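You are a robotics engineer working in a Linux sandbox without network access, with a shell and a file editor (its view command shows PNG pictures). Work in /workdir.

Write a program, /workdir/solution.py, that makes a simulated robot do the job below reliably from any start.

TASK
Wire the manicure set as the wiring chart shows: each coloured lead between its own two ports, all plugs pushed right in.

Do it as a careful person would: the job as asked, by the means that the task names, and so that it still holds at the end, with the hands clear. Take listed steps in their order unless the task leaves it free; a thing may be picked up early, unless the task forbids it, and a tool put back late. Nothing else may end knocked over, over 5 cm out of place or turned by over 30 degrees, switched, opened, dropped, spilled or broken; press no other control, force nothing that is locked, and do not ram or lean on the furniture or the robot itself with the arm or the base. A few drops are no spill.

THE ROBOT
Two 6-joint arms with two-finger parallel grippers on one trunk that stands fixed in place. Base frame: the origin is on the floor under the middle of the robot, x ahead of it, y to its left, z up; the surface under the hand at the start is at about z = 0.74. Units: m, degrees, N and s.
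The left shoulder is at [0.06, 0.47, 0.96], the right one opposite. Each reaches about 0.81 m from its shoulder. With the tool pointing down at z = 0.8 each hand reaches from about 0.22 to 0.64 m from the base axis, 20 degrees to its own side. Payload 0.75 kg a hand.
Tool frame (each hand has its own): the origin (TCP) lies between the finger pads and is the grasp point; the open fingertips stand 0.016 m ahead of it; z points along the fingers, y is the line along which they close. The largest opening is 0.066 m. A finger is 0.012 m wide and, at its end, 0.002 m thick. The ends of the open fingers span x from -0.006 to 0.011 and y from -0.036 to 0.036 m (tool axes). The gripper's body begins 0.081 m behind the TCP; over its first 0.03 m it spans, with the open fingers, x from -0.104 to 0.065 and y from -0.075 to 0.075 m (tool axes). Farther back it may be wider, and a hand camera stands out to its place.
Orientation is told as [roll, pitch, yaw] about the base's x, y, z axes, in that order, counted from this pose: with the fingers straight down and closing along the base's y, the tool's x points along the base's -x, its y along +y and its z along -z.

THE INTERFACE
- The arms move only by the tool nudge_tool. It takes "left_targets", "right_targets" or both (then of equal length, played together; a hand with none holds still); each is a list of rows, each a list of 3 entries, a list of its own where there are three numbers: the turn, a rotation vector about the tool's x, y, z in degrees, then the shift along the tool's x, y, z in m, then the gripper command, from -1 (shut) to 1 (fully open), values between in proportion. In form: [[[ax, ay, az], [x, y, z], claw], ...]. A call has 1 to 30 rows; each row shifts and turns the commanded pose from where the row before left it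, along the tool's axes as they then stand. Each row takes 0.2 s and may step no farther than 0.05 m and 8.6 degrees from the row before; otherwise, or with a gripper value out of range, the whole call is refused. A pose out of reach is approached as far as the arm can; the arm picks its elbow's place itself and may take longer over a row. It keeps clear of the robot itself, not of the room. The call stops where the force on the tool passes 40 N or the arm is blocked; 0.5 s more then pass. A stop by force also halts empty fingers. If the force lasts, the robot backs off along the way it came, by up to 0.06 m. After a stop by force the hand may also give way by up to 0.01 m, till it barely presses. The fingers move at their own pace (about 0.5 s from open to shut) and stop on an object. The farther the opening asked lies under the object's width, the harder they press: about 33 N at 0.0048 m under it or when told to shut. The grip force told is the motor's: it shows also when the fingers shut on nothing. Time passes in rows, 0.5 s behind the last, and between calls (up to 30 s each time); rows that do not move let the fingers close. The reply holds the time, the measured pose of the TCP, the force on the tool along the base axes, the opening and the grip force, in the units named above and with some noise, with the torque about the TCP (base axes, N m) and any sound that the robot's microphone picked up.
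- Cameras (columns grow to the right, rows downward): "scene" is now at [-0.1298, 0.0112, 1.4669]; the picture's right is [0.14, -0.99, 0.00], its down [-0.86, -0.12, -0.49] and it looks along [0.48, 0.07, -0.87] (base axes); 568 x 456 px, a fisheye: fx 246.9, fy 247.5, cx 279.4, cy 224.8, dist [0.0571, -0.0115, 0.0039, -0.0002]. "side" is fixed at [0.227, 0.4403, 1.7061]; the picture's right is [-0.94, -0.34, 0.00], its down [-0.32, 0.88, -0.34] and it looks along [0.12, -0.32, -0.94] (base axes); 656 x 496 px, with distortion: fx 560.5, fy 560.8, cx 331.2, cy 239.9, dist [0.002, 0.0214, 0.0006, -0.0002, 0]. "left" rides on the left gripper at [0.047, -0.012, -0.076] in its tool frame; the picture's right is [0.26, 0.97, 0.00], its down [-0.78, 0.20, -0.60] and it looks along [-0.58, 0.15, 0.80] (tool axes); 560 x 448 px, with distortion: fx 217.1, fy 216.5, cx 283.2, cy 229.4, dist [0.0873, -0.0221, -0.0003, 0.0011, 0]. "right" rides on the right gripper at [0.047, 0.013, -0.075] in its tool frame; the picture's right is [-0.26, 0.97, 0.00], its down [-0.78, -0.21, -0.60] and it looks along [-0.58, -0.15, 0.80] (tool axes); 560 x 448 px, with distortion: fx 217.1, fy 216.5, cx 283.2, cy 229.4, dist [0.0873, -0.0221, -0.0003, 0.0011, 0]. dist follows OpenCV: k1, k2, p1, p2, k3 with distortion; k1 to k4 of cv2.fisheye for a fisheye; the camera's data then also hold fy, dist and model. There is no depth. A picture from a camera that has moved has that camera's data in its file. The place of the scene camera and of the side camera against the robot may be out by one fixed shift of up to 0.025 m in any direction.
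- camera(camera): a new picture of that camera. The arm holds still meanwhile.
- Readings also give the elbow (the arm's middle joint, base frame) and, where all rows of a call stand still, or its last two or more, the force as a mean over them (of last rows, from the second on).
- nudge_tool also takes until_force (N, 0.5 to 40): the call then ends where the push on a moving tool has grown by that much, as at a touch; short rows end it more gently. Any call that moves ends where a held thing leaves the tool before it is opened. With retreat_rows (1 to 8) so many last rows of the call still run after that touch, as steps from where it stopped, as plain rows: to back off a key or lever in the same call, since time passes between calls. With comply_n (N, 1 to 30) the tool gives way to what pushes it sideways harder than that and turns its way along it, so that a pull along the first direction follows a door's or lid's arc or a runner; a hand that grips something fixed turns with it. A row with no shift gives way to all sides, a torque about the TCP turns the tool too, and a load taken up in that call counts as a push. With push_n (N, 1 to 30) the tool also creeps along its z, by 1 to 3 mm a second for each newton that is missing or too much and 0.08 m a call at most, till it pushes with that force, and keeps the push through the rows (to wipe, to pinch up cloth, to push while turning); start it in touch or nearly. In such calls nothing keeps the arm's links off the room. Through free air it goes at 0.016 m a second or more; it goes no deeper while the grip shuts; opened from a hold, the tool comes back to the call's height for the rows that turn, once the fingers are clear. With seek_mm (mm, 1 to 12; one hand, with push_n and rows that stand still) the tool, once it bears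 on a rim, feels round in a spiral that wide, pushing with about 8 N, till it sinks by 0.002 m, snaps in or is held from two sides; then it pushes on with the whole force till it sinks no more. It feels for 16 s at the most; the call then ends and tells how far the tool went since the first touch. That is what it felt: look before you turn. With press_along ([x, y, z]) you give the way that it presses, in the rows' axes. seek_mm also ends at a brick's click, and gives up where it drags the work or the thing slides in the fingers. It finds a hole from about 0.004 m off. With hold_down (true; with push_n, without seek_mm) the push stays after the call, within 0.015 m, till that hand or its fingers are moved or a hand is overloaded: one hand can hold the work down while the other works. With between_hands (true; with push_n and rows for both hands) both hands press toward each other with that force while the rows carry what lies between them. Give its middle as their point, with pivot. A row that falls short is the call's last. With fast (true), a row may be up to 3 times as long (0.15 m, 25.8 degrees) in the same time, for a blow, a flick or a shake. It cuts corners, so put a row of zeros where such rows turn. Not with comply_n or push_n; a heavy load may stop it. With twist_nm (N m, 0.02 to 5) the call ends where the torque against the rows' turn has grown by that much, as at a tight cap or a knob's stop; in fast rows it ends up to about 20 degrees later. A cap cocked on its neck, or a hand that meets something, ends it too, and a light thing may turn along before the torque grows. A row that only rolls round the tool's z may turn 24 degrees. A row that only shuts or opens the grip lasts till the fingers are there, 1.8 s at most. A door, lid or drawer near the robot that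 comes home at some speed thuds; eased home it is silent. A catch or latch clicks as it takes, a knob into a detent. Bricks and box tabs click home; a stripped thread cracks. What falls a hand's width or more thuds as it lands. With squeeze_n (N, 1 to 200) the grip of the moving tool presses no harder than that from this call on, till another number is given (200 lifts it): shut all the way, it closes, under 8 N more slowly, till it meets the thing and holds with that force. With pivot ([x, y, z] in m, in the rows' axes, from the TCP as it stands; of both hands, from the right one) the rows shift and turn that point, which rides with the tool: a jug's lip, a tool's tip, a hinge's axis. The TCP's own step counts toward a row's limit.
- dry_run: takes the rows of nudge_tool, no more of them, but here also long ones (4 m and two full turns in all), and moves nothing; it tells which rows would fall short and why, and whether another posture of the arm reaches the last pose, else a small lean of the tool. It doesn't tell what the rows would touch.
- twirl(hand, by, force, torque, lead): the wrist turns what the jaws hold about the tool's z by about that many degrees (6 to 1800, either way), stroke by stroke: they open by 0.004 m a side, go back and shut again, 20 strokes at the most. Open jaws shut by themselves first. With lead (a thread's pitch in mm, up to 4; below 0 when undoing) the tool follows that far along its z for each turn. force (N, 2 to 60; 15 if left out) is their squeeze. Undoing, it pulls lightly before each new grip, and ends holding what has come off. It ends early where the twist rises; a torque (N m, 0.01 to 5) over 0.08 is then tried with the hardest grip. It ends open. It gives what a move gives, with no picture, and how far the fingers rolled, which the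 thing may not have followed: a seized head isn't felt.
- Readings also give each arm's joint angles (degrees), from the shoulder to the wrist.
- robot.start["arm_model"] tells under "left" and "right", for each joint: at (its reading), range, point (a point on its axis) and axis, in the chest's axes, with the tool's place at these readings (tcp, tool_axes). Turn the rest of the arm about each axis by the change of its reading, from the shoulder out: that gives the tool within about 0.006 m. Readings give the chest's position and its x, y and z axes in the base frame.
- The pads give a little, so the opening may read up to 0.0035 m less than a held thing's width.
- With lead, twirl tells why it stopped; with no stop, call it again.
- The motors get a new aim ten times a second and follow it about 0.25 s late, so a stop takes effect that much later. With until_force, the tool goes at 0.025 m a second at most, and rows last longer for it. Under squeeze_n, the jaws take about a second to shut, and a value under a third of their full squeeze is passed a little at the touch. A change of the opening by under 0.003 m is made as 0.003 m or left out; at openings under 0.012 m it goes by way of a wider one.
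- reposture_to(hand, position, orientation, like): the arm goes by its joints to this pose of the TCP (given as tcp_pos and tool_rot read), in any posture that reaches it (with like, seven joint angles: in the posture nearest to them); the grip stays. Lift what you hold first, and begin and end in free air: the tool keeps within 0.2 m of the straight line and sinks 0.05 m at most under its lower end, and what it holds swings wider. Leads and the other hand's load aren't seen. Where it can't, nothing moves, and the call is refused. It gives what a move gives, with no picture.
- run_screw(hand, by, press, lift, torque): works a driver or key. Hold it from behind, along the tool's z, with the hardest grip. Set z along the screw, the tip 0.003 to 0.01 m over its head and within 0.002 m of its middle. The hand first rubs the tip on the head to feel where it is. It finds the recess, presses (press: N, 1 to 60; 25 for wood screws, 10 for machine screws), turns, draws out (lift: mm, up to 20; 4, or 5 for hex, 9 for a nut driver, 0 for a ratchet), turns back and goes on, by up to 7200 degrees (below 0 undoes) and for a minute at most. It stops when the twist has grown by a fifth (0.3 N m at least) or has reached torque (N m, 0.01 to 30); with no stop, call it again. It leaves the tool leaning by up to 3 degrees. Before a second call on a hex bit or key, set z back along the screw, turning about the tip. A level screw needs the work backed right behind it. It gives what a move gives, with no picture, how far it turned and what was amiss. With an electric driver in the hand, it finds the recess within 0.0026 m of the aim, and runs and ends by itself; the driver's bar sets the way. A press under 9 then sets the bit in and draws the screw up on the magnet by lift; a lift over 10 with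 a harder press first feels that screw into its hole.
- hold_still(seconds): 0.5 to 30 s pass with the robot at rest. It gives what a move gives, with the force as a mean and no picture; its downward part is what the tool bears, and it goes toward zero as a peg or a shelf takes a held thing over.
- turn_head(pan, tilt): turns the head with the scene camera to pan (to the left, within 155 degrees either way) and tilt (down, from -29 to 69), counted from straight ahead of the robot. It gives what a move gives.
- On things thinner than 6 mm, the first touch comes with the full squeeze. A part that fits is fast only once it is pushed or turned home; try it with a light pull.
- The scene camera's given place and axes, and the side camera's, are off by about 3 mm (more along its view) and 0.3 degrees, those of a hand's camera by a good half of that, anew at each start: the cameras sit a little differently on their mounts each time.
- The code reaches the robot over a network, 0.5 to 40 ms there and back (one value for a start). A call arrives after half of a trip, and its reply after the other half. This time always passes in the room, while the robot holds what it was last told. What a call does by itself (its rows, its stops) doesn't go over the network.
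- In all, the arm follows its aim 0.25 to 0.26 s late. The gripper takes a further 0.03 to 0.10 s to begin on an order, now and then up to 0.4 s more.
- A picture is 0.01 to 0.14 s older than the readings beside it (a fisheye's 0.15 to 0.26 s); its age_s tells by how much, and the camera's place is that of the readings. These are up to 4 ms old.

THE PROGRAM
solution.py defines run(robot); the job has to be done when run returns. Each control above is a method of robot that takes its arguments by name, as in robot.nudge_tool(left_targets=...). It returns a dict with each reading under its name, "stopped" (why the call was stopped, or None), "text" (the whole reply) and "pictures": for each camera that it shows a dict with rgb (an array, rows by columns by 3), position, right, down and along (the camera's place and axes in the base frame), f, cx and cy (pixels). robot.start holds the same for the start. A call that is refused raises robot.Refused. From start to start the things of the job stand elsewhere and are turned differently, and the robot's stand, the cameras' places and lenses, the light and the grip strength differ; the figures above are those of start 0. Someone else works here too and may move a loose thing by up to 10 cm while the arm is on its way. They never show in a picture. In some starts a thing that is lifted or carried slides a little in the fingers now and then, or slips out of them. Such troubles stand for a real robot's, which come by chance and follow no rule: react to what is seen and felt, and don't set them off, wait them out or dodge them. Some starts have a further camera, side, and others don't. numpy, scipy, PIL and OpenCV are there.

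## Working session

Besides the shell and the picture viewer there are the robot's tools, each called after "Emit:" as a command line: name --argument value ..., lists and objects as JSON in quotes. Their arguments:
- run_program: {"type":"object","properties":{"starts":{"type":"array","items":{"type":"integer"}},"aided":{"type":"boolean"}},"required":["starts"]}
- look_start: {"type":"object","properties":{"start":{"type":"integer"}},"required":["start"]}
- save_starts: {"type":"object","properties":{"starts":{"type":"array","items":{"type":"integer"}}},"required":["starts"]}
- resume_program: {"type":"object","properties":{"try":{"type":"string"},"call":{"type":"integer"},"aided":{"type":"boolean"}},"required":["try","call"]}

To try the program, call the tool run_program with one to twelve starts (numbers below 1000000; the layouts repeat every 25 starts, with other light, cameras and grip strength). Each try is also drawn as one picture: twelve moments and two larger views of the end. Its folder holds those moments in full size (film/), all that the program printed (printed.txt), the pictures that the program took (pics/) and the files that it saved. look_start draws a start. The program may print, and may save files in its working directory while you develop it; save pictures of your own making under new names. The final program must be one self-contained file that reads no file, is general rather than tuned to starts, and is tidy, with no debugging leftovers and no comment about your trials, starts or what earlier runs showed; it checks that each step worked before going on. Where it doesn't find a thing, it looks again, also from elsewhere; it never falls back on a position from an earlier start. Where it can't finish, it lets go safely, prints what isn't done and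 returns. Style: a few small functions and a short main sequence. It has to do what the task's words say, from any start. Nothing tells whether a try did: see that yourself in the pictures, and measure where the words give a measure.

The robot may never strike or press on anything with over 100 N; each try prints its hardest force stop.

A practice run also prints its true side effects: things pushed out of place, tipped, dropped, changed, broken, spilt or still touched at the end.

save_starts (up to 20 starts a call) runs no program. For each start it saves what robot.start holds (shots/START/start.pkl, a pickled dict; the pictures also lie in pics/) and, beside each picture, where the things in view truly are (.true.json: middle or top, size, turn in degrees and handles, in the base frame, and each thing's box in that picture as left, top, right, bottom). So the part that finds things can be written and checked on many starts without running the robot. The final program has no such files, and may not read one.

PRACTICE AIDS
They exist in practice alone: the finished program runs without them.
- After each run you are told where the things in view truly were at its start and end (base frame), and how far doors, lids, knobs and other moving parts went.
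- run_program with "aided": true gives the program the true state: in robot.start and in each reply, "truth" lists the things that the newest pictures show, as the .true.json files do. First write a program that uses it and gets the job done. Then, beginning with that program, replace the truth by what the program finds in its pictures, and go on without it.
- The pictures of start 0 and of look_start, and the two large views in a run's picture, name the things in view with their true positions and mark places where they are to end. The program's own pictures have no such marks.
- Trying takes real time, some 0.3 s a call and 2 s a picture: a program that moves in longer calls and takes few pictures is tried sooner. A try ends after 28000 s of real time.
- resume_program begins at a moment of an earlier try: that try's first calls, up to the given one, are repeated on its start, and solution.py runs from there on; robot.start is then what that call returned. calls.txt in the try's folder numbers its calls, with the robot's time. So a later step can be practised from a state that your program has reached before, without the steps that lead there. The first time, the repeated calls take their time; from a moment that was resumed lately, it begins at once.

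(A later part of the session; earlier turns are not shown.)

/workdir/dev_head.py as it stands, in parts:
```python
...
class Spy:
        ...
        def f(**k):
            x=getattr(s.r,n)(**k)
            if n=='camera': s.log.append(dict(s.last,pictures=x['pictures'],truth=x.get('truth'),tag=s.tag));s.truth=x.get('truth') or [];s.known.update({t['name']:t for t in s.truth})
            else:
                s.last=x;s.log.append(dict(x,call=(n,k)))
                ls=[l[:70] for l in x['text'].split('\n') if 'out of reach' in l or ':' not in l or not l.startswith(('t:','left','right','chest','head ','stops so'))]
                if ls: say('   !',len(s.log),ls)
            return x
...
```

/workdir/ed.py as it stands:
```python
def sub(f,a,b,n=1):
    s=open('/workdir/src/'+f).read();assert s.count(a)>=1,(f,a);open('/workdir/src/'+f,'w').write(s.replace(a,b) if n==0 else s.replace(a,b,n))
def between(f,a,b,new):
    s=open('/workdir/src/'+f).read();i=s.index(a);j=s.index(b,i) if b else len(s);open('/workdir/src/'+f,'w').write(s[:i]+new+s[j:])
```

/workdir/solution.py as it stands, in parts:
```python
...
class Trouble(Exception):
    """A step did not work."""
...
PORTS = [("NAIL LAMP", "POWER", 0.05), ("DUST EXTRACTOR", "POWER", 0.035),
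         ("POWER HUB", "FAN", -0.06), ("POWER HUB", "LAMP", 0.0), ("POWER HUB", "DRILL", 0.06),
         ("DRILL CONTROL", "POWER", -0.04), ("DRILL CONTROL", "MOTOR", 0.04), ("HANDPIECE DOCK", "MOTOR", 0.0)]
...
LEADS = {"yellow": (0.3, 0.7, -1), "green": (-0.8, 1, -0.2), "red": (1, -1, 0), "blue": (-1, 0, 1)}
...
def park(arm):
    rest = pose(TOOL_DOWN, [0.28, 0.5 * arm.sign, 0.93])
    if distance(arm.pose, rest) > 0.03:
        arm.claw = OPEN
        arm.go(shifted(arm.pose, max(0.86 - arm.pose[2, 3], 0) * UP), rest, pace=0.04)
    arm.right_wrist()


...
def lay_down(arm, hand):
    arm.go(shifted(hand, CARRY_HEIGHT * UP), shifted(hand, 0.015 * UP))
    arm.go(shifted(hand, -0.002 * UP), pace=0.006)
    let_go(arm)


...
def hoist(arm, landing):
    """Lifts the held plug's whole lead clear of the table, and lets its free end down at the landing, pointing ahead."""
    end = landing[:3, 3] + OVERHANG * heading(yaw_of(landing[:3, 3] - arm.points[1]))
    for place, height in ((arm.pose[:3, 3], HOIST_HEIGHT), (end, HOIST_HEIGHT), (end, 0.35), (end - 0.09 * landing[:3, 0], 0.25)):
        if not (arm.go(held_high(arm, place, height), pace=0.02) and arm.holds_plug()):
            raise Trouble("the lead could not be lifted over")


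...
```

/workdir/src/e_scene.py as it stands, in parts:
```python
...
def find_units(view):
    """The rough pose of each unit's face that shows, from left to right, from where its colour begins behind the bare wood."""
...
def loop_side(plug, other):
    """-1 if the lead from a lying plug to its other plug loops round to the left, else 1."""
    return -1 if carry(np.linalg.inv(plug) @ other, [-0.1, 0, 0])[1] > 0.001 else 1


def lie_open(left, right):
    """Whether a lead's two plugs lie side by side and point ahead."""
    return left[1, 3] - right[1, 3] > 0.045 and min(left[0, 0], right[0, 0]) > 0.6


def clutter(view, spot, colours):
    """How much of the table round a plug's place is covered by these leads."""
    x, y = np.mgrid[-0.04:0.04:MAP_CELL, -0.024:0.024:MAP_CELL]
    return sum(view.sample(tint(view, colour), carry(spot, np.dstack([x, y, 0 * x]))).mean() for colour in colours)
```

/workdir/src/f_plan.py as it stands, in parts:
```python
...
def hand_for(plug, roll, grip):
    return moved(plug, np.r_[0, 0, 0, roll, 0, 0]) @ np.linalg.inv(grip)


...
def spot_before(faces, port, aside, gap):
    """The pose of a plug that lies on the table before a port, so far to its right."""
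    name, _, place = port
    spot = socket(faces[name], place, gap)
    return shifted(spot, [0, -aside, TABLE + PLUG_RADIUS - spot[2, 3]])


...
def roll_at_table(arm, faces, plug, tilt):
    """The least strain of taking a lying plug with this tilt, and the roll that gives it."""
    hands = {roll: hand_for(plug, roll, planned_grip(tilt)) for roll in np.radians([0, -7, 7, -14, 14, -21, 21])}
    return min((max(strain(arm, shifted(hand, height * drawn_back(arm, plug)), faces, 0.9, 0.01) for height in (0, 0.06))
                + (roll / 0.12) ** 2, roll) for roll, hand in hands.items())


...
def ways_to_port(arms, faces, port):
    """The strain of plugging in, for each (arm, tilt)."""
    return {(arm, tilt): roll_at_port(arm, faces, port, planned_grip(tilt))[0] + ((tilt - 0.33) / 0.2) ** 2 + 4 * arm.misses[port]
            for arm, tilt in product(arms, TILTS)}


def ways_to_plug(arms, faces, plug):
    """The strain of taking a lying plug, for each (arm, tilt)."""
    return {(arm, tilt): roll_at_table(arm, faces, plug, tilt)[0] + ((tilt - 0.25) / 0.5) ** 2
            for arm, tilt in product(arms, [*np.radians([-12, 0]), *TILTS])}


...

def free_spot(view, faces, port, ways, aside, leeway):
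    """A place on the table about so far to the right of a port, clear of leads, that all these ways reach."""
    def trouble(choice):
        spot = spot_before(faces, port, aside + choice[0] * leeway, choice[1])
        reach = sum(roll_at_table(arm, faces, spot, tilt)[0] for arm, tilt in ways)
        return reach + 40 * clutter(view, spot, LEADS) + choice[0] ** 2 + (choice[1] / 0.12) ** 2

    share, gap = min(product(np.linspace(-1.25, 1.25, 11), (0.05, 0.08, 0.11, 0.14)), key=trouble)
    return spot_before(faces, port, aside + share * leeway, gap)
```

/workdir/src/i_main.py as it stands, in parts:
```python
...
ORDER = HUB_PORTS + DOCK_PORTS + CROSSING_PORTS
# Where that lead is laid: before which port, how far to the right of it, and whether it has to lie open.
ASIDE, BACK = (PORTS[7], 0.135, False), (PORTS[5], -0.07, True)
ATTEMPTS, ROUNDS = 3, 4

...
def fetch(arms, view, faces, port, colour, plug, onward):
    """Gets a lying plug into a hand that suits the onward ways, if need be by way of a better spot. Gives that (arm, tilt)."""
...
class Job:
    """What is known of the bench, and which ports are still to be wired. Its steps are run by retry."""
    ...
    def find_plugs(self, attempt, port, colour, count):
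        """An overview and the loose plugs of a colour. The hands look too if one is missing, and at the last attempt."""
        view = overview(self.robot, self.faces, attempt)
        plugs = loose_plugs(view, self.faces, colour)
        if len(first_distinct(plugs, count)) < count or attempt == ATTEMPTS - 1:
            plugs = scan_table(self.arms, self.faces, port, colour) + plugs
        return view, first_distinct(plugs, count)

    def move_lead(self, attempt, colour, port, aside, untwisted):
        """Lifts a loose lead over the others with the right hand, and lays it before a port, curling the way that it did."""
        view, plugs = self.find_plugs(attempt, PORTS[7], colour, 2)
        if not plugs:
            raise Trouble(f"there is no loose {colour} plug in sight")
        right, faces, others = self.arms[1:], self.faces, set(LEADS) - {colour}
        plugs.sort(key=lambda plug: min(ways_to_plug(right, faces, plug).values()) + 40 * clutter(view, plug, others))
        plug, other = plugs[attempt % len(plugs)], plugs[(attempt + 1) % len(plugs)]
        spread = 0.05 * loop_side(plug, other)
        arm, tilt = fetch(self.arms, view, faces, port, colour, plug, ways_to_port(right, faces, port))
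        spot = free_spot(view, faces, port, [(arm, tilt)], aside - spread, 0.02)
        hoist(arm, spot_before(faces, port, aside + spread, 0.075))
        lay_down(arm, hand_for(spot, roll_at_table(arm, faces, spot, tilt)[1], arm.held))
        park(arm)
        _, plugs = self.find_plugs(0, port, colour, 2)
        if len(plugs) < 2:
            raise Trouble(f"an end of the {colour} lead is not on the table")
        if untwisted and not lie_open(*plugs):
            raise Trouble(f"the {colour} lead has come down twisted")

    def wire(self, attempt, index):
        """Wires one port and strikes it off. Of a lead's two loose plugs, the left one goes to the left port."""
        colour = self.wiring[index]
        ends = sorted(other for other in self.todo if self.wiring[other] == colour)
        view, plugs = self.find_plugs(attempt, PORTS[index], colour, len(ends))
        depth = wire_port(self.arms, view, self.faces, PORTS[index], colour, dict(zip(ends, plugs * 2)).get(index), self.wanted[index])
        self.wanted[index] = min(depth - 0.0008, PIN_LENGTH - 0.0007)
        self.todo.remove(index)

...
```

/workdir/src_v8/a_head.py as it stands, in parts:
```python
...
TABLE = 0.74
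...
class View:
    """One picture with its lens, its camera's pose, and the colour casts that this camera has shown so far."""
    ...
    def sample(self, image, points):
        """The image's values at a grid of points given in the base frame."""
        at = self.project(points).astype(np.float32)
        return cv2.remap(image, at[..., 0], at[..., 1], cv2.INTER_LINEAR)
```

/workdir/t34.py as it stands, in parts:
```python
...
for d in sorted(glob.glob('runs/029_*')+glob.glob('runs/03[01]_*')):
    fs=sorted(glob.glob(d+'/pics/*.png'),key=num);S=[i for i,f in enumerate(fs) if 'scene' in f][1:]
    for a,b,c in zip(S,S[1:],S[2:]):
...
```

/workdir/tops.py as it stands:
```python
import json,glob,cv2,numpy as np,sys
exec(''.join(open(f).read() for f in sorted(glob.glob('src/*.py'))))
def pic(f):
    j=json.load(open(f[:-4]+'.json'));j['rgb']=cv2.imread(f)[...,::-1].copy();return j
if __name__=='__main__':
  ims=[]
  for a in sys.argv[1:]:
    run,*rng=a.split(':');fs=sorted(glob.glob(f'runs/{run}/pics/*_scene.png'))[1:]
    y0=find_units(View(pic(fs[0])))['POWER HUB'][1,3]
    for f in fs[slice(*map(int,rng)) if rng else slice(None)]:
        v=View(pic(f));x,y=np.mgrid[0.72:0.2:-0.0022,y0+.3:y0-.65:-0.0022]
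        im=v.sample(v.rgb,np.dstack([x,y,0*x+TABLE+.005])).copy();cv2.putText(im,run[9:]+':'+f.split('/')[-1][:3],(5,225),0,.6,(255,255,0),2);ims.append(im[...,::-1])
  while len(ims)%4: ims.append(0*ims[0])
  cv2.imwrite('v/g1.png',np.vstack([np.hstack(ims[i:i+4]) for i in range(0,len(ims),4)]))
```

Emit:
run_program --starts '[112,113,117,118,103,108]' --aided true

```text
start 112: the program ran to its end; ended at 586 s after 524 calls; force stops 10, the hardest at 40 N; side effects: none; picture: runs/032_start112/film.png
truly, at the start (base frame, m): yellow lead middle [0.374, 0.391, 0.742]; yellow plug middle [0.489, 0.567, 0.747], turned -86.0 degrees; yellow plug middle [0.511, 0.227, 0.747], turned -87.0 degrees; blue lead middle [0.351, 0.336, 0.746]; blue plug middle [0.417, 0.431, 0.747], turned -70.0 degrees; blue plug middle [0.456, 0.304, 0.747], turned -69.0 degrees; green lead middle [0.351, 0.035, 0.744]; green plug middle [0.423, 0.124, 0.747], turned -68.0 degrees; green plug middle [0.463, 0.021, 0.747], turned -68.0 degrees; red lead middle [0.404, 0.043, 0.743]; red plug middle [0.512, 0.076, 0.747], turned -102.0 degrees; red plug middle [0.489, -0.031, 0.747], turned -102.0 degrees; drill control middle [0.651, -0.043, 0.79], turned -90.0 degrees; handpiece dock middle [0.641, -0.201, 0.848], turned -98.0 degrees; power hub middle [0.655, 0.165, 0.783], turned -90.0 degrees
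truly, at the end (base frame, m): yellow lead middle [0.432, 0.339, 0.754]; yellow plug middle [0.554, 0.518, 0.78], turned -86.0 degrees; yellow plug middle [0.566, 0.164, 0.78], turned -90.0 degrees; blue lead middle [0.476, 0.28, 0.763]; blue plug middle [0.567, 0.339, 0.78], turned -89.0 degrees; blue plug middle [0.566, 0.224, 0.78], turned -89.0 degrees; green lead middle [0.467, -0.13, 0.759]; green plug middle [0.564, -0.077, 0.78], turned -92.0 degrees; green plug middle [0.561, -0.197, 0.78], turned -97.0 degrees; red lead middle [0.469, 0.055, 0.759]; red plug middle [0.567, 0.104, 0.78], turned -90.0 degrees; red plug middle [0.566, 0.004, 0.78], turned -95.0 degrees; nail lamp middle [0.64, 0.575, 0.816], turned -86.0 degrees; dust extractor middle [0.656, 0.375, 0.784], turned -90.0 degrees
Trouble: the lead could not be lifted over
All plugs are in.
cpu 131 tries 11

start 113: the program ran to its end; ended at 526 s after 464 calls; force stops 14, the hardest at 40 N; side effects: none; picture: runs/032_start113/film.png
truly, at the start (base frame, m): yellow lead middle [0.286, 0.385, 0.726]; yellow plug middle [0.453, 0.511, 0.747], turned -105.0 degrees; yellow plug middle [0.361, 0.188, 0.747], turned -104.0 degrees; blue lead middle [0.365, 0.341, 0.743]; blue plug middle [0.421, 0.44, 0.747], turned -67.0 degrees; blue plug middle [0.475, 0.311, 0.747], turned -67.0 degrees; green lead middle [0.369, 0.039, 0.743]; green plug middle [0.436, 0.128, 0.747], turned -64.0 degrees; green plug middle [0.484, 0.03, 0.747], turned -67.0 degrees; red lead middle [0.388, -0.082, 0.743]; red plug middle [0.502, -0.084, 0.747], turned -121.0 degrees; red plug middle [0.445, -0.178, 0.747], turned -121.0 degrees; handpiece dock middle [0.617, -0.175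, 0.848], turned -90.0 degrees; drill control middle [0.655, -0.035, 0.79], turned -90.0 degrees; dust extractor middle [0.653, 0.383, 0.784], turned -89.0 degrees; power hub middle [0.644, 0.167, 0.783], turned -95.0 degrees
truly, at the end (base frame, m): yellow lead middle [0.428, 0.352, 0.754]; yellow plug middle [0.558, 0.176, 0.78], turned -96.0 degrees; blue lead middle [0.474, 0.292, 0.762]; blue plug middle [0.565, 0.346, 0.78], turned -89.0 degrees; blue plug middle [0.564, 0.236, 0.78], turned -95.0 degrees; green lead middle [0.452, -0.114, 0.76]; green plug middle [0.566, -0.075, 0.78], turned -88.0 degrees; green plug middle [0.529, -0.173, 0.78], turned -91.0 degrees; red lead middle [0.463, 0.061, 0.76]; red plug middle [0.552, 0.116, 0.78], turned -96.0 degrees; red plug middle [0.566, 0.007, 0.78], turned -94.0 degrees; nail lamp middle [0.631, 0.611, 0.816], turned -79.0 degrees; dust extractor middle [0.654, 0.383, 0.784], turned -89.0 degrees
All plugs are in.
cpu 120 tries 10

start 117: the program ran to its end; ended at 514 s after 463 calls; force stops 7, the hardest at 49 N; side effects: none; picture: runs/032_start117/film.png
truly, at the start (base frame, m): yellow lead middle [0.308, 0.329, 0.739]; yellow plug middle [0.478, 0.458, 0.747], turned -106.0 degrees; yellow plug middle [0.386, 0.131, 0.747], turned -106.0 degrees; blue lead middle [0.325, 0.239, 0.743]; blue plug middle [0.405, 0.321, 0.747], turned -82.0 degrees; blue plug middle [0.424, 0.182, 0.747], turned -82.0 degrees; green lead middle [0.4, -0.058, 0.743]; green plug middle [0.445, 0.046, 0.747], turned -53.0 degrees; green plug middle [0.512, -0.042, 0.747], turned -53.0 degrees; red lead middle [0.306, -0.125, 0.742]; red plug middle [0.41, -0.08, 0.747], turned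 -95.0 degrees; red plug middle [0.4, -0.189, 0.747], turned -95.0 degrees; drill control middle [0.655, -0.085, 0.79], turned -90.0 degrees; handpiece dock middle [0.63, -0.237, 0.848], turned -96.0 degrees; dust extractor middle [0.655, 0.325, 0.784], turned -90.0 degrees; power hub middle [0.648, 0.124, 0.783], turned -86.0 degrees
truly, at the end (base frame, m): yellow lead middle [0.427, 0.301, 0.753]; yellow plug middle [0.56, 0.117, 0.78], turned -86.0 degrees; blue lead middle [0.471, 0.23, 0.759]; blue plug middle [0.566, 0.289, 0.779], turned -90.0 degrees; blue plug middle [0.555, 0.176, 0.78], turned -85.0 degrees; green lead middle [0.459, -0.167, 0.76]; green plug middle [0.567, -0.125, 0.78], turned -90.0 degrees; green plug middle [0.545, -0.227, 0.78], turned -96.0 degrees; red lead middle [0.469, 0.003, 0.761]; red plug middle [0.564, 0.057, 0.78], turned -87.0 degrees; red plug middle [0.566, -0.046, 0.78], turned -87.0 degrees; nail lamp middle [0.627, 0.54, 0.816], turned -94.0 degrees
All plugs are in.
cpu 119 tries 10

start 118: the program ran to its end; ended at 700 s after 589 calls; force stops 6, the hardest at 40 N; side effects: none; picture: runs/032_start118/film.png
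truly, at the start (base frame, m): yellow lead middle [0.28, 0.212, 0.743]; yellow plug middle [0.417, 0.375, 0.747], turned -93.0 degrees; yellow plug middle [0.4, 0.036, 0.747], turned -93.0 degrees; blue lead middle [0.301, 0.132, 0.743]; blue plug middle [0.344, 0.238, 0.747], turned -60.0 degrees; blue plug middle [0.414, 0.117, 0.747], turned -59.0 degrees; green lead middle [0.28, -0.006, 0.743]; green plug middle [0.348, 0.088, 0.747], turned -60.0 degrees; green plug middle [0.39, -0.01, 0.747], turned -66.0 degrees; red lead middle [0.325, -0.178, 0.743]; red plug middle [0.437, -0.194, 0.747], turned -127.0 degrees; red plug middle [0.37, -0.281, 0.747], turned -127.0 degrees; dust extractor middle [0.552, 0.219, 0.784], turned -93.0 degrees; power hub middle [0.529, 0.019, 0.783], turned -90.0 degrees; drill control middle [0.555, -0.185, 0.79], turned -90.0 degrees; nail lamp middle [0.545, 0.449, 0.816], turned -86.0 degrees
truly, at the end (base frame, m): yellow lead middle [0.386, 0.153, 0.769]; yellow plug middle [0.466, 0.021, 0.78], turned -87.0 degrees; blue lead middle [0.38, 0.118, 0.758]; blue plug middle [0.465, 0.181, 0.78], turned -89.0 degrees; blue plug middle [0.467, 0.082, 0.78], turned -90.0 degrees; green lead middle [0.368, -0.266, 0.759]; green plug middle [0.467, -0.224, 0.78], turned -91.0 degrees; green plug middle [0.461, -0.338, 0.78], turned -103.0 degrees; red lead middle [0.402, -0.061, 0.765]; red plug middle [0.467, -0.038, 0.78], turned 90.0 degrees; red plug middle [0.467, -0.145, 0.78], turned 90.0 degrees; nail lamp middle [0.547, 0.448, 0.816], turned -85.0 degrees; handpiece dock middle [0.548, -0.358, 0.848], turned -103.0 degrees; dust extractor middle [0.555, 0.216, 0.784], turned -91.0 degrees
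Trouble: the red lead has come down twisted
Trouble: the red plug is not in the fingers
Trouble: the red lead has come down twisted
All plugs are in.
cpu 147 tries 13

start 103: the program ran to its end; ended at 520 s after 476 calls; force stops 5, the hardest at 44 N; side effects: none; picture: runs/032_start103/film.png
truly, at the start (base frame, m): yellow lead middle [0.281, 0.339, 0.742]; yellow plug middle [0.452, 0.467, 0.747], turned -106.0 degrees; yellow plug middle [0.359, 0.14, 0.747], turned -106.0 degrees; blue lead middle [0.343, 0.363, 0.743]; blue plug middle [0.454, 0.391, 0.747], turned -113.0 degrees; blue plug middle [0.399, 0.263, 0.747], turned -113.0 degrees; green lead middle [0.345, 0.077, 0.743]; green plug middle [0.457, 0.091, 0.747], turned -112.0 degrees; green plug middle [0.417, -0.011, 0.747], turned -112.0 degrees; red lead middle [0.311, -0.068, 0.743]; red plug middle [0.424, -0.071, 0.747], turned -120.0 degrees; red plug middle [0.369, -0.165, 0.747], turned -120.0 degrees; dust extractor middle [0.59, 0.316, 0.784], turned -87.0 degrees; nail lamp middle [0.581, 0.536, 0.816], turned -89.0 degrees; drill control middle [0.595, -0.085, 0.79], turned -96.0 degrees; power hub middle [0.597, 0.11, 0.783], turned -88.0 degrees
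truly, at the end (base frame, m): yellow lead middle [0.383, 0.29, 0.753]; yellow plug middle [0.498, 0.482, 0.78], turned -89.0 degrees; yellow plug middle [0.516, 0.111, 0.78], turned -90.0 degrees; blue lead middle [0.421, 0.216, 0.761]; blue plug middle [0.506, 0.274, 0.78], turned -86.0 degrees; blue plug middle [0.516, 0.17, 0.78], turned -89.0 degrees; green lead middle [0.41, -0.158, 0.76]; green plug middle [0.508, -0.117, 0.78], turned -95.0 degrees; green plug middle [0.487, -0.228, 0.78], turned -91.0 degrees; red lead middle [0.418, 0.01, 0.759]; red plug middle [0.517, 0.051, 0.78], turned -90.0 degrees; red plug middle [0.514, -0.039, 0.781], turned -93.0 degrees; nail lamp middle [0.585, 0.535, 0.816], turned -87.0 degrees; dust extractor middle [0.593, 0.316, 0.784], turned -86.0 degrees; handpiece dock middle [0.576, -0.23, 0.848], turned -92.0 degrees
All plugs are in.
cpu 116 tries 10

start 108: the program ran to its end; ended at 497 s after 454 calls; force stops 4, the hardest at 40 N; side effects: none; picture: runs/032_start108/film.png
truly, at the start (base frame, m): yellow lead middle [0.298, 0.239, 0.725]; yellow plug middle [0.4, 0.424, 0.747], turned -81.0 degrees; yellow plug middle [0.446, 0.093, 0.747], turned -82.0 degrees; blue lead middle [0.332, 0.224, 0.743]; blue plug middle [0.406, 0.311, 0.747], turned -78.0 degrees; blue plug middle [0.435, 0.174, 0.747], turned -78.0 degrees; green lead middle [0.393, -0.076, 0.744]; green plug middle [0.463, 0.014, 0.747], turned -69.0 degrees; green plug middle [0.507, -0.09, 0.747], turned -68.0 degrees; red lead middle [0.377, -0.066, 0.744]; red plug middle [0.478, -0.043, 0.747], turned -112.0 degrees; red plug middle [0.464, -0.15, 0.747], turned -111.0 degrees; dust extractor middle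 [0.642, 0.284, 0.784], turned -93.0 degrees; nail lamp middle [0.644, 0.495, 0.816], turned -86.0 degrees; drill control middle [0.638, -0.139, 0.79], turned -95.0 degrees; power hub middle [0.637, 0.069, 0.783], turned -91.0 degrees
truly, at the end (base frame, m): yellow lead middle [0.431, 0.247, 0.754]; yellow plug middle [0.563, 0.437, 0.78], turned -85.0 degrees; yellow plug middle [0.549, 0.069, 0.78], turned -91.0 degrees; blue lead middle [0.469, 0.19, 0.761]; blue plug middle [0.566, 0.248, 0.78], turned -90.0 degrees; blue plug middle [0.55, 0.129, 0.78], turned -90.0 degrees; green lead middle [0.463, -0.222, 0.76]; green plug middle [0.558, -0.173, 0.78], turned -96.0 degrees; green plug middle [0.561, -0.279, 0.78], turned -92.0 degrees; red lead middle [0.46, -0.044, 0.759]; red plug middle [0.549, 0.01, 0.78], turned -94.0 degrees; red plug middle [0.564, -0.095, 0.78], turned -93.0 degrees; nail lamp middle [0.647, 0.495, 0.816], turned -85.0 degrees
All plugs are in.
cpu 115 tries 10
```

```bash
cd /workdir; cat > land2.py <<'E'
from tops import *
ims=[];num=lambda f:int(f.split('/')[-1].split('_')[0])
for d in sorted(sum((glob.glob('runs/'+a) for a in sys.argv[1:]),[])):
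    fs=sorted(glob.glob(d+'/pics/*.png'),key=num);S=[i for i,f in enumerate(fs) if 'scene' in f][1:]
    y0=find_units(View(pic(fs[S[0]])))['POWER HUB'][1,3]
    for i in S[5:]:
        if i+1 in S: continue
        v=View(pic(fs[i]));x,y=np.mgrid[0.62:0.22:-0.0033,y0+.1:y0-.62:-0.0033]
        im=v.sample(v.rgb,np.dstack([x,y,0*x+TABLE+.005])).copy();cv2.putText(im,d[14:]+':%d'%num(fs[i]),(3,116),0,.45,(255,255,0),1);ims.append(im[:121,:216,::-1])
while len(ims)%8: ims.append(0*ims[0])
cv2.imwrite('v/g1.png',np.vstack([np.hstack(ims[i:i+8]) for i in range(0,len(ims),8)]))
E
python land2.py '032_*'; grep -B6 "Trouble" runs/032_start11[28]/dev.txt | cut -c19-190
```

```text
dev.txt-PORT M DRILL call 313 pic 98
dev.txt- sight 99 [518.6 -366.1 745.8] yaw -13 pitch -1 moved [-1.4 9.9 -1.2] s0.80
dev.txt- sight 100 [517.6 -366.9 746.4] yaw -13 pitch -1 moved [-0.9 -0.8 0.6] s0.78
dev.txt-   ! 323 ['stopped in row 2 (right hand): the force on the tool passed its limit ']
dev.txt- took 101 right tilt 18 0.0128 [-0.3 2.2 -1.7] [0.3 -0.9] s0.57 off [0.8 0.4 3.0]
dev.txt-   ! 329 ['right hand out of reach, approached as far as the arm can: row 2 (row ']
dev.txt:Trouble: the lead could not be lifted over pic 101

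dev.txt-PORT M DRILL call 324 pic 103
dev.txt- sight 104 [407.9 -500.2 745.1] yaw -14 pitch -1 moved [5.9 3.8 -1.9] s0.80
dev.txt- sight 105 [406.4 -500.4 746.6] yaw -14 pitch -0 moved [-1.5 -0.1 1.5] s0.79
dev.txt-   ! 333 ['stopped in row 2 (right hand): the force on the tool passed its limit ']
dev.txt- took 106 right tilt 12 0.0126 [1.6 2.1 -1.5] [0.7 -0.6] s0.58 off [-1.8 0.4 3.8]
dev.txt- laid right [418.4 -118.1 759.9]
dev.txt:Trouble: the red lead has come down twisted pic 107
dev.txt-PORT M DRILL call 347 pic 108
dev.txt- sight 109 [404.9 -25.1 746.3] yaw -171 pitch 0 moved [0.9 -1.1 -0.7] s0.48
dev.txt- sight 110 [405.4 -27.2 746.8] yaw -177 pitch -0 moved [0.5 -2.1 0.5] s0.41
dev.txt:Trouble: the red plug is not in the fingers pic 111

dev.txt- sight 117 [428.3 -122.8 744.9] yaw -27 pitch -2 moved [2.9 1.9 -0.7] s0.78
dev.txt- sight 118 [427.4 -124.7 746.6] yaw -26 pitch -2 moved [-0.9 -1.9 1.7] s0.77
dev.txt- crowded
dev.txt- took 119 right tilt 18 0.0126 [2.8 1.8 -1.7] [0.9 -0.5] s0.53 off [-1.3 0.9 2.3]
dev.txt-   ! 399 ['stopped in row 2 (right hand): the force on the tool passed its limit ']
dev.txt- laid right [355.9 -122.9 760.0]
dev.txt:Trouble: the red lead has come down twisted pic 120
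```

View /workdir/v/g1.png

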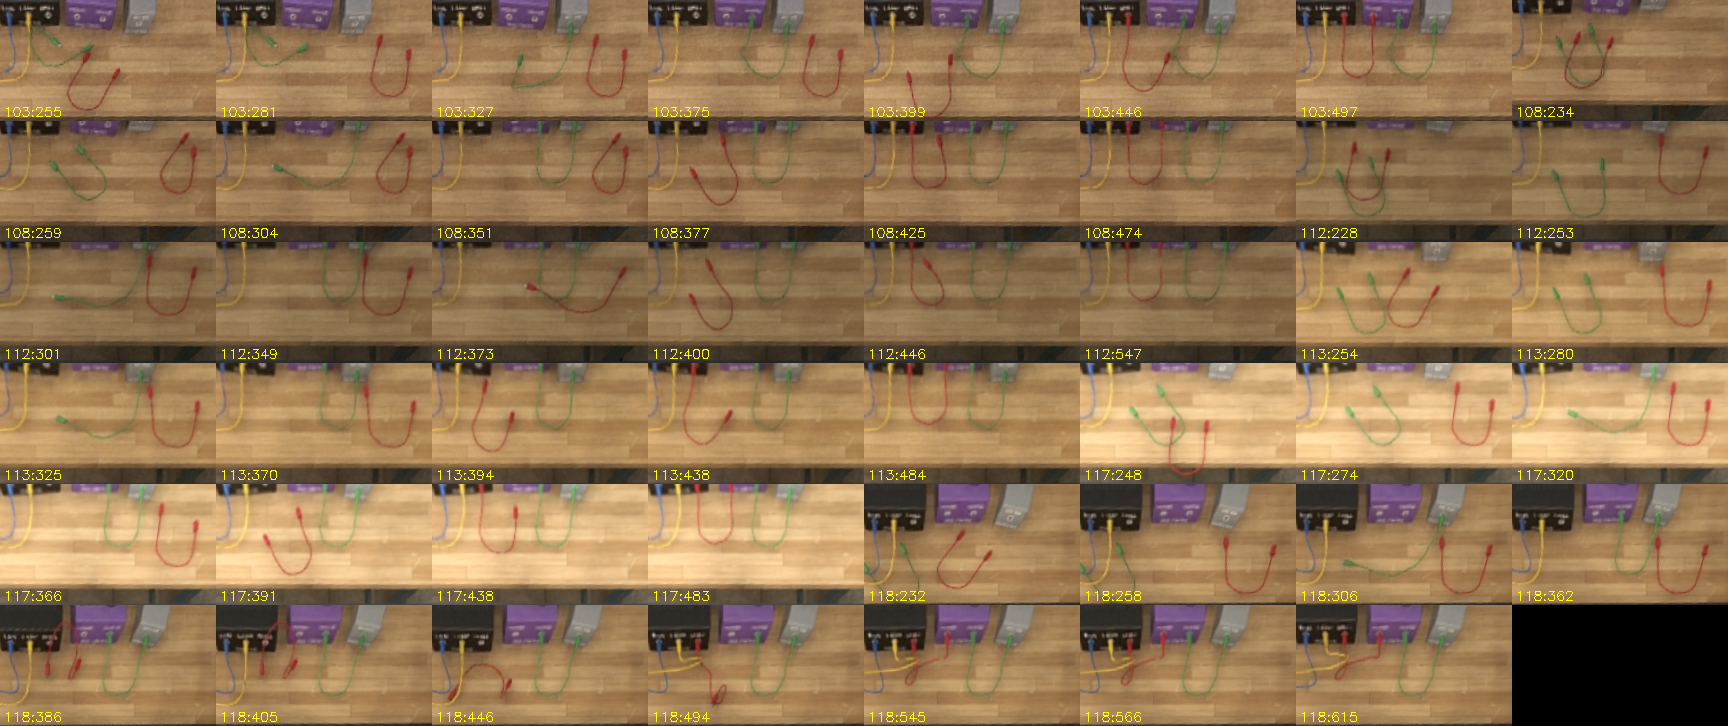

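```bash
cd /workdir; python - <<'E'
from ed import *
between('e_scene.py','def lie_open(','def clutter(','')
sub('f_plan.py','''def free_spot(''','''def lifting_ends(arm, view, faces, colour, plugs, liking):
    """A lead's plugs, each with the side that it loops to, the best to lift it by first. The liking favours its left end."""
    def trouble(end):
        plug, side = end
        return min(ways_to_plug([arm], faces, plug).values()) + 40 * clutter(view, plug, set(LEADS) - {colour}) - liking * side

    return sorted(((plug, loop_side(plug, other)) for plug, other in zip(plugs, plugs[::-1])), key=trouble)


def free_spot(''')
between('i_main.py','# Where that lead is laid','ATTEMPTS, ROUNDS','''# Where that lead is laid: before which port, how far to the right of it, and the liking for lifting it by its left end.
ASIDE, BACK = (PORTS[7], 0.155, 0), (PORTS[5], -0.05, 5)
''')
between('i_main.py','    def move_lead(','    def wire(','''    def move_lead(self, attempt, colour, port, aside, liking):
        """Lifts a loose lead over the others with the right hand, and lays it before a port, looping the way that it did."""
        view, plugs = self.find_plugs(attempt, PORTS[7], colour, 2)
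        if not plugs:
            raise Trouble(f"there is no loose {colour} plug in sight")
        right, faces = self.arms[1], self.faces
        plug, side = lifting_ends(right, view, faces, colour, plugs, liking)[-1 if attempt == ATTEMPTS - 1 else 0]
        arm, tilt = fetch(self.arms, view, faces, port, colour, plug, ways_to_port([right], faces, port))
        spot = free_spot(view, faces, port, [(arm, tilt)], aside - 0.07 * side, 0.02)
        hoist(arm, spot_before(faces, port, aside + 0.03 * side, 0.075))
        lay_down(arm, hand_for(spot, roll_at_table(arm, faces, spot, tilt)[1], arm.held))
        park(arm)
        if len(self.find_plugs(0, port, colour, 2)[1]) < 2:
            raise Trouble(f"an end of the {colour} lead is not on the table")

''')
E
sh mk.sh; diff <(cat src_v8/*.py) <(cat src/*.py) | grep -c '^[<>]'; cat >> solution.py <<'E'
_inspect=inspect;_ff=find_face;FORCE=[0]
def find_face(view,name,guess,reach,twist=0.05):
    r=_ff(view,name,guess,reach,twist)
    return (r[0],0,0) if FORCE[0] and reach==0.05 else r
_ck=Job.check
def _check(self,a):
    FORCE[0]=1
    try:_ck(self,a)
    finally:FORCE[0]=0
Job.check=_check
E
python -c "import solution"
```

```text
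58
```

Emit:
run_program --starts '[112,113,118,108]' --aided true

```text
start 112: the program ran to its end; ended at 585 s after 475 calls; force stops 8, the hardest at 40 N; side effects: none; picture: runs/033_start112/film.png
truly, at the start (base frame, m): yellow lead middle [0.374, 0.391, 0.742]; yellow plug middle [0.489, 0.567, 0.747], turned -86.0 degrees; yellow plug middle [0.511, 0.227, 0.747], turned -87.0 degrees; blue lead middle [0.351, 0.336, 0.746]; blue plug middle [0.417, 0.431, 0.747], turned -70.0 degrees; blue plug middle [0.456, 0.304, 0.747], turned -69.0 degrees; green lead middle [0.351, 0.035, 0.744]; green plug middle [0.423, 0.124, 0.747], turned -68.0 degrees; green plug middle [0.463, 0.021, 0.747], turned -68.0 degrees; red lead middle [0.404, 0.043, 0.743]; red plug middle [0.512, 0.076, 0.747], turned -102.0 degrees; red plug middle [0.489, -0.031, 0.747], turned -102.0 degrees; drill control middle [0.651, -0.043, 0.79], turned -90.0 degrees; handpiece dock middle [0.641, -0.201, 0.848], turned -98.0 degrees; power hub middle [0.655, 0.165, 0.783], turned -90.0 degrees
truly, at the end (base frame, m): yellow lead middle [0.431, 0.339, 0.753]; yellow plug middle [0.551, 0.52, 0.78], turned -87.0 degrees; yellow plug middle [0.566, 0.164, 0.78], turned -90.0 degrees; blue lead middle [0.477, 0.28, 0.762]; blue plug middle [0.567, 0.34, 0.78], turned -90.0 degrees; blue plug middle [0.566, 0.224, 0.78], turned -90.0 degrees; green lead middle [0.469, -0.134, 0.759]; green plug middle [0.567, -0.082, 0.78], turned -91.0 degrees; green plug middle [0.563, -0.197, 0.78], turned -97.0 degrees; red lead middle [0.47, 0.052, 0.759]; red plug middle [0.566, 0.104, 0.78], turned -90.0 degrees; red plug middle [0.566, -0.003, 0.78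], turned -84.0 degrees; nail lamp middle [0.637, 0.575, 0.816], turned -87.0 degrees; dust extractor middle [0.656, 0.375, 0.784], turned -90.0 degrees
All plugs are in.
cpu 184 tries 10

start 113: the program ran to its end; ended at 1132 s after 718 calls; force stops 13, the hardest at 40 N; side effects: none; picture: runs/033_start113/film.png
truly, at the start (base frame, m): yellow lead middle [0.286, 0.385, 0.726]; yellow plug middle [0.453, 0.511, 0.747], turned -105.0 degrees; yellow plug middle [0.361, 0.188, 0.747], turned -104.0 degrees; blue lead middle [0.365, 0.341, 0.743]; blue plug middle [0.421, 0.44, 0.747], turned -67.0 degrees; blue plug middle [0.475, 0.311, 0.747], turned -67.0 degrees; green lead middle [0.369, 0.039, 0.743]; green plug middle [0.436, 0.128, 0.747], turned -64.0 degrees; green plug middle [0.484, 0.03, 0.747], turned -67.0 degrees; red lead middle [0.388, -0.082, 0.743]; red plug middle [0.502, -0.084, 0.747], turned -121.0 degrees; red plug middle [0.445, -0.178, 0.747], turned -121.0 degrees; handpiece dock middle [0.617, -0.175, 0.848], turned -90.0 degrees; drill control middle [0.655, -0.035, 0.79], turned -90.0 degrees; dust extractor middle [0.653, 0.383, 0.784], turned -89.0 degrees; power hub middle [0.644, 0.167, 0.783], turned -95.0 degrees
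truly, at the end (base frame, m): yellow lead middle [0.427, 0.352, 0.754]; yellow plug middle [0.558, 0.177, 0.78], turned -96.0 degrees; blue lead middle [0.475, 0.293, 0.76]; blue plug middle [0.565, 0.346, 0.779], turned -89.0 degrees; blue plug middle [0.564, 0.236, 0.78], turned -96.0 degrees; green lead middle [0.452, -0.116, 0.76]; green plug middle [0.567, -0.075, 0.78], turned -88.0 degrees; green plug middle [0.53, -0.175, 0.78], turned -90.0 degrees; red lead middle [0.464, 0.061, 0.759]; red plug middle [0.551, 0.117, 0.78], turned -96.0 degrees; red plug middle [0.566, 0.004, 0.78], turned -86.0 degrees; nail lamp middle [0.63, 0.611, 0.816], turned -79.0 degrees; dust extractor middle [0.654, 0.383, 0.784], turned -89.0 degrees
Not wired: POWER HUB FAN, HANDPIECE DOCK MOTOR
cpu 452 tries 18

start 118: the program ran to its end; ended at 567 s after 472 calls; force stops 4, the hardest at 47 N; side effects: none; picture: runs/033_start118/film.png
truly, at the start (base frame, m): yellow lead middle [0.28, 0.212, 0.743]; yellow plug middle [0.417, 0.375, 0.747], turned -93.0 degrees; yellow plug middle [0.4, 0.036, 0.747], turned -93.0 degrees; blue lead middle [0.301, 0.132, 0.743]; blue plug middle [0.344, 0.238, 0.747], turned -60.0 degrees; blue plug middle [0.414, 0.117, 0.747], turned -59.0 degrees; green lead middle [0.28, -0.006, 0.743]; green plug middle [0.348, 0.088, 0.747], turned -60.0 degrees; green plug middle [0.39, -0.01, 0.747], turned -66.0 degrees; red lead middle [0.325, -0.178, 0.743]; red plug middle [0.437, -0.194, 0.747], turned -127.0 degrees; red plug middle [0.37, -0.281, 0.747], turned -127.0 degrees; dust extractor middle [0.552, 0.219, 0.784], turned -93.0 degrees; power hub middle [0.529, 0.019, 0.783], turned -90.0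 degrees; drill control middle [0.555, -0.185, 0.79], turned -90.0 degrees; nail lamp middle [0.545, 0.449, 0.816], turned -86.0 degrees
truly, at the end (base frame, m): yellow lead middle [0.332, 0.207, 0.754]; yellow plug middle [0.453, 0.025, 0.78], turned -93.0 degrees; blue lead middle [0.374, 0.123, 0.759]; blue plug middle [0.467, 0.18, 0.78], turned -90.0 degrees; blue plug middle [0.456, 0.084, 0.78], turned -92.0 degrees; green lead middle [0.366, -0.267, 0.759]; green plug middle [0.467, -0.225, 0.78], turned -90.0 degrees; green plug middle [0.457, -0.338, 0.78], turned -103.0 degrees; red lead middle [0.362, -0.09, 0.76]; red plug middle [0.45, -0.035, 0.78], turned -92.0 degrees; red plug middle [0.467, -0.145, 0.78], turned -90.0 degrees; nail lamp middle [0.548, 0.448, 0.816], turned -85.0 degrees; handpiece dock middle [0.544, -0.358, 0.848], turned -103.0 degrees; dust extractor middle [0.556, 0.215, 0.784], turned -90.0 degrees
All plugs are in.
cpu 174 tries 10

start 108: the program ran to its end; ended at 749 s after 608 calls; force stops 16, the hardest at 40 N; side effects: none; picture: runs/033_start108/film.png
truly, at the start (base frame, m): yellow lead middle [0.298, 0.239, 0.725]; yellow plug middle [0.4, 0.424, 0.747], turned -81.0 degrees; yellow plug middle [0.446, 0.093, 0.747], turned -82.0 degrees; blue lead middle [0.332, 0.224, 0.743]; blue plug middle [0.406, 0.311, 0.747], turned -78.0 degrees; blue plug middle [0.435, 0.174, 0.747], turned -78.0 degrees; green lead middle [0.393, -0.076, 0.744]; green plug middle [0.463, 0.014, 0.747], turned -69.0 degrees; green plug middle [0.507, -0.09, 0.747], turned -68.0 degrees; red lead middle [0.377, -0.066, 0.744]; red plug middle [0.478, -0.043, 0.747], turned -112.0 degrees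; red plug middle [0.464, -0.15, 0.747], turned -111.0 degrees; dust extractor middle [0.642, 0.284, 0.784], turned -93.0 degrees; nail lamp middle [0.644, 0.495, 0.816], turned -86.0 degrees; drill control middle [0.638, -0.139, 0.79], turned -95.0 degrees; power hub middle [0.637, 0.069, 0.783], turned -91.0 degrees
truly, at the end (base frame, m): yellow lead middle [0.439, 0.252, 0.754]; yellow plug middle [0.562, 0.438, 0.78], turned -85.0 degrees; yellow plug middle [0.567, 0.071, 0.78], turned -91.0 degrees; blue lead middle [0.472, 0.188, 0.763]; blue plug middle [0.556, 0.249, 0.78], turned -93.0 degrees; blue plug middle [0.566, 0.13, 0.78], turned -89.0 degrees; green lead middle [0.47, -0.231, 0.76]; green plug middle [0.567, -0.179, 0.78], turned -90.0 degrees; green plug middle [0.566, -0.284, 0.78], turned -92.0 degrees; red lead middle [0.47, -0.042, 0.758]; red plug middle [0.566, 0.012, 0.78], turned -95.0 degrees; red plug middle [0.567, -0.099, 0.78], turned -89.0 degrees; nail lamp middle [0.646, 0.495, 0.816], turned -85.0 degrees
All plugs are in.
cpu 262 tries 11
```

```bash
cd /workdir; for s in 112 118 108; do echo == $s; grep inspect runs/033_start$s/dev.txt | tail -8 | cut -c10- | tr '\n' '|'; echo; done; echo; grep -n "inspect\|PORT" runs/033_start113/dev.txt | tail -17 | cut -c1-70; python brief.py 033_start108;  grep "inspect\|PORT\|further" runs/033_start108/dev.txt | tail -24 | head -16 | cut -c1-70; python land2.py '033_start11[28]' '033_start108'
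```

```text
== 112
136 l NAIL  m0.91 a20 depth 9.9 s0.76|138 l DUST  m0.84 a23 depth 10.8 s0.79|140 l POWER m0.92 a33 depth 8.6 s0.78|142 l POWER m0.94 a35 depth 9.3 s0.72|144 l POWER m0.94 a30 depth 9.6 s0.75|146 r DRILL m0.93 a15 depth 9.4 s0.75|148 r DRILL m0.93 a24 depth 10.5 s0.78|150 r HANDP m0.93 a14 depth 9.3 s0.78|
== 118
137 l NAIL  m0.93 a15 depth 9.9 s0.54|139 l DUST  m0.85 a22 depth 10.8 s0.78|141 l POWER m0.93 a31 depth 9.3 s0.79|143 l POWER m0.92 a35 depth 9.5 s0.74|145 r POWER m0.93 a32 depth 9.4 s0.75|147 r DRILL m0.90 a27 depth 9.6 s0.78|149 r DRILL m0.91 a25 depth 10.5 s0.78|151 r HANDP m0.91 a14 depth 8.9 s0.77|
== 108
181 l NAIL  m0.89 a20 depth 9.5 s0.76|183 l DUST  m0.81 a23 depth 10.3 s0.78|185 l POWER m0.90 a36 depth 8.5 s0.76|187 l POWER m0.90 a35 depth 8.8 s0.72|189 l POWER m0.90 a24 depth 8.3 s0.77|191 r DRILL m0.92 a24 depth 10.1 s0.76|193 r DRILL m0.92 a23 depth 10.6 s0.78|195 r HANDP m0.92 a14 depth 9.3 s0.78|

224: inspect 210 r DRILL m0.87 a20 depth 9.0 s0.72
225: inspect 212 r DRILL m0.86 a27 depth 10.0 s0.78
226: inspect 214 r HANDP m0.85 a14 depth 8.8 s0.75
228:PORT 3 yellow call 648 pic 220
229: inspect 220 l POWER m0.93 a27 depth 9.4 s0.76
231:PORT 2 blue call 662 pic 225
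232: inspect 225 l POWER m0.91 a28 depth 8.8 s0.77
234:PORT 7 green call 679 pic 231
235: inspect 231 r HANDP m0.85 a16 depth 9.7 s0.78
236: inspect 234 l NAIL  m0.88 a20 depth 9.3 s0.73
237: inspect 236 l DUST  m0.78 a23 depth 9.8 s0.78
238: inspect 238 l POWER m0.88 a35 depth 7.4 s0.36
239: inspect 240 l POWER m0.88 a37 depth 8.8 s0.75
240: inspect 242 l POWER m0.88 a31 depth 8.8 s0.78
241: inspect 244 r DRILL m0.86 a17 depth 9.5 s0.72
242: inspect 246 r DRILL m0.86 a27 depth 9.9 s0.78
243: inspect 248 r HANDP m0.86 a14 depth 8.8 s0.79
== 033_start108

2 blue call 71 pic 26 | l18(2.6) r-10 e66 w47 lined T push 4 stops 3   further snap  None 8.7 9.4
4 red call 369 pic 112 | l18(1.4) r-40 e57 w33 lined TTTT push 11 stops 8    snap  None 9.0
5 red call 489 pic 147 | r18(0.0) r20 e70 w35 lined T push 2 stops 1    snap  None 10.4 9.5 10.4 8.6 8.9 8.7 10.1 10.7 9.3
2 blue call 569 pic 178 |  [] lined  push 0 stops 0      9.2 9.5 10.3 8.5 8.8 8.3 10.1 10.6 9.3
PORT 4 red call 369 pic 112
 inspect 112 l POWER m0.96 a17 depth None s0.00
 inspect 145 l POWER m0.95 a12 depth 9.0 s0.69
PORT 5 red call 489 pic 147
 inspect 147 r DRILL m0.94 a24 depth None s0.00
 inspect 159 r DRILL m0.92 a16 depth 10.4 s0.78
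 inspect 162 l NAIL  m0.88 a20 depth 9.5 s0.76
 inspect 164 l DUST  m0.80 a23 depth 10.4 s0.77
 inspect 166 l POWER m0.90 a37 depth 8.6 s0.75
 inspect 168 l POWER m0.91 a32 depth 8.9 s0.76
 inspect 170 l POWER m0.91 a24 depth 8.7 s0.80
 inspect 172 r DRILL m0.92 a24 depth 10.1 s0.78
 inspect 174 r DRILL m0.92 a23 depth 10.7 s0.79
 inspect 176 r HANDP m0.92 a14 depth 9.3 s0.78
PORT 2 blue call 569 pic 178
 inspect 178 l POWER m0.92 a32 depth 9.2 s0.78
```

View /workdir/v/g1.png

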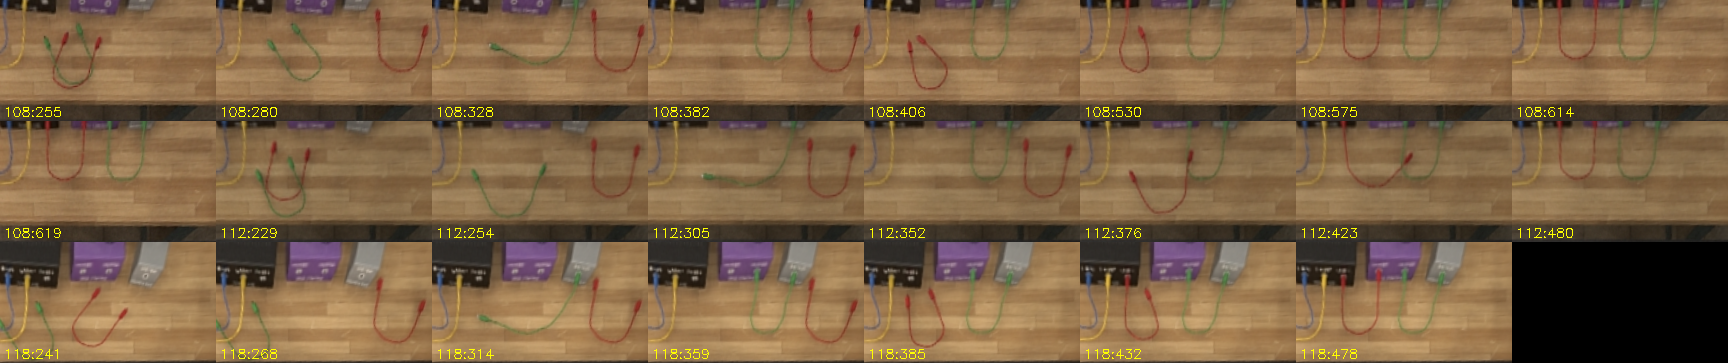

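```bash
cd /workdir && cat src/*.py > solution.py && wc -l solution.py && python -m py_compile solution.py && (python -m pyflakes solution.py 2>/dev/null || true) && grep -n "lie_open\|truth\|open(\|imwrite\|pickle\|json\|np.save\|np.load" solution.py; awk 'BEGIN{b=0} /^$/{b++; if(b>2) print "triple blank at", NR; next} {b=0}' solution.py; awk 'length>120{print "long", NR, length}' solution.py | head
```

```text
1308 solution.py
long 120 132
long 122 124
long 123 129
long 216 125
long 241 128
long 331 126
long 379 124
long 420 122
long 522 140
long 543 123
```

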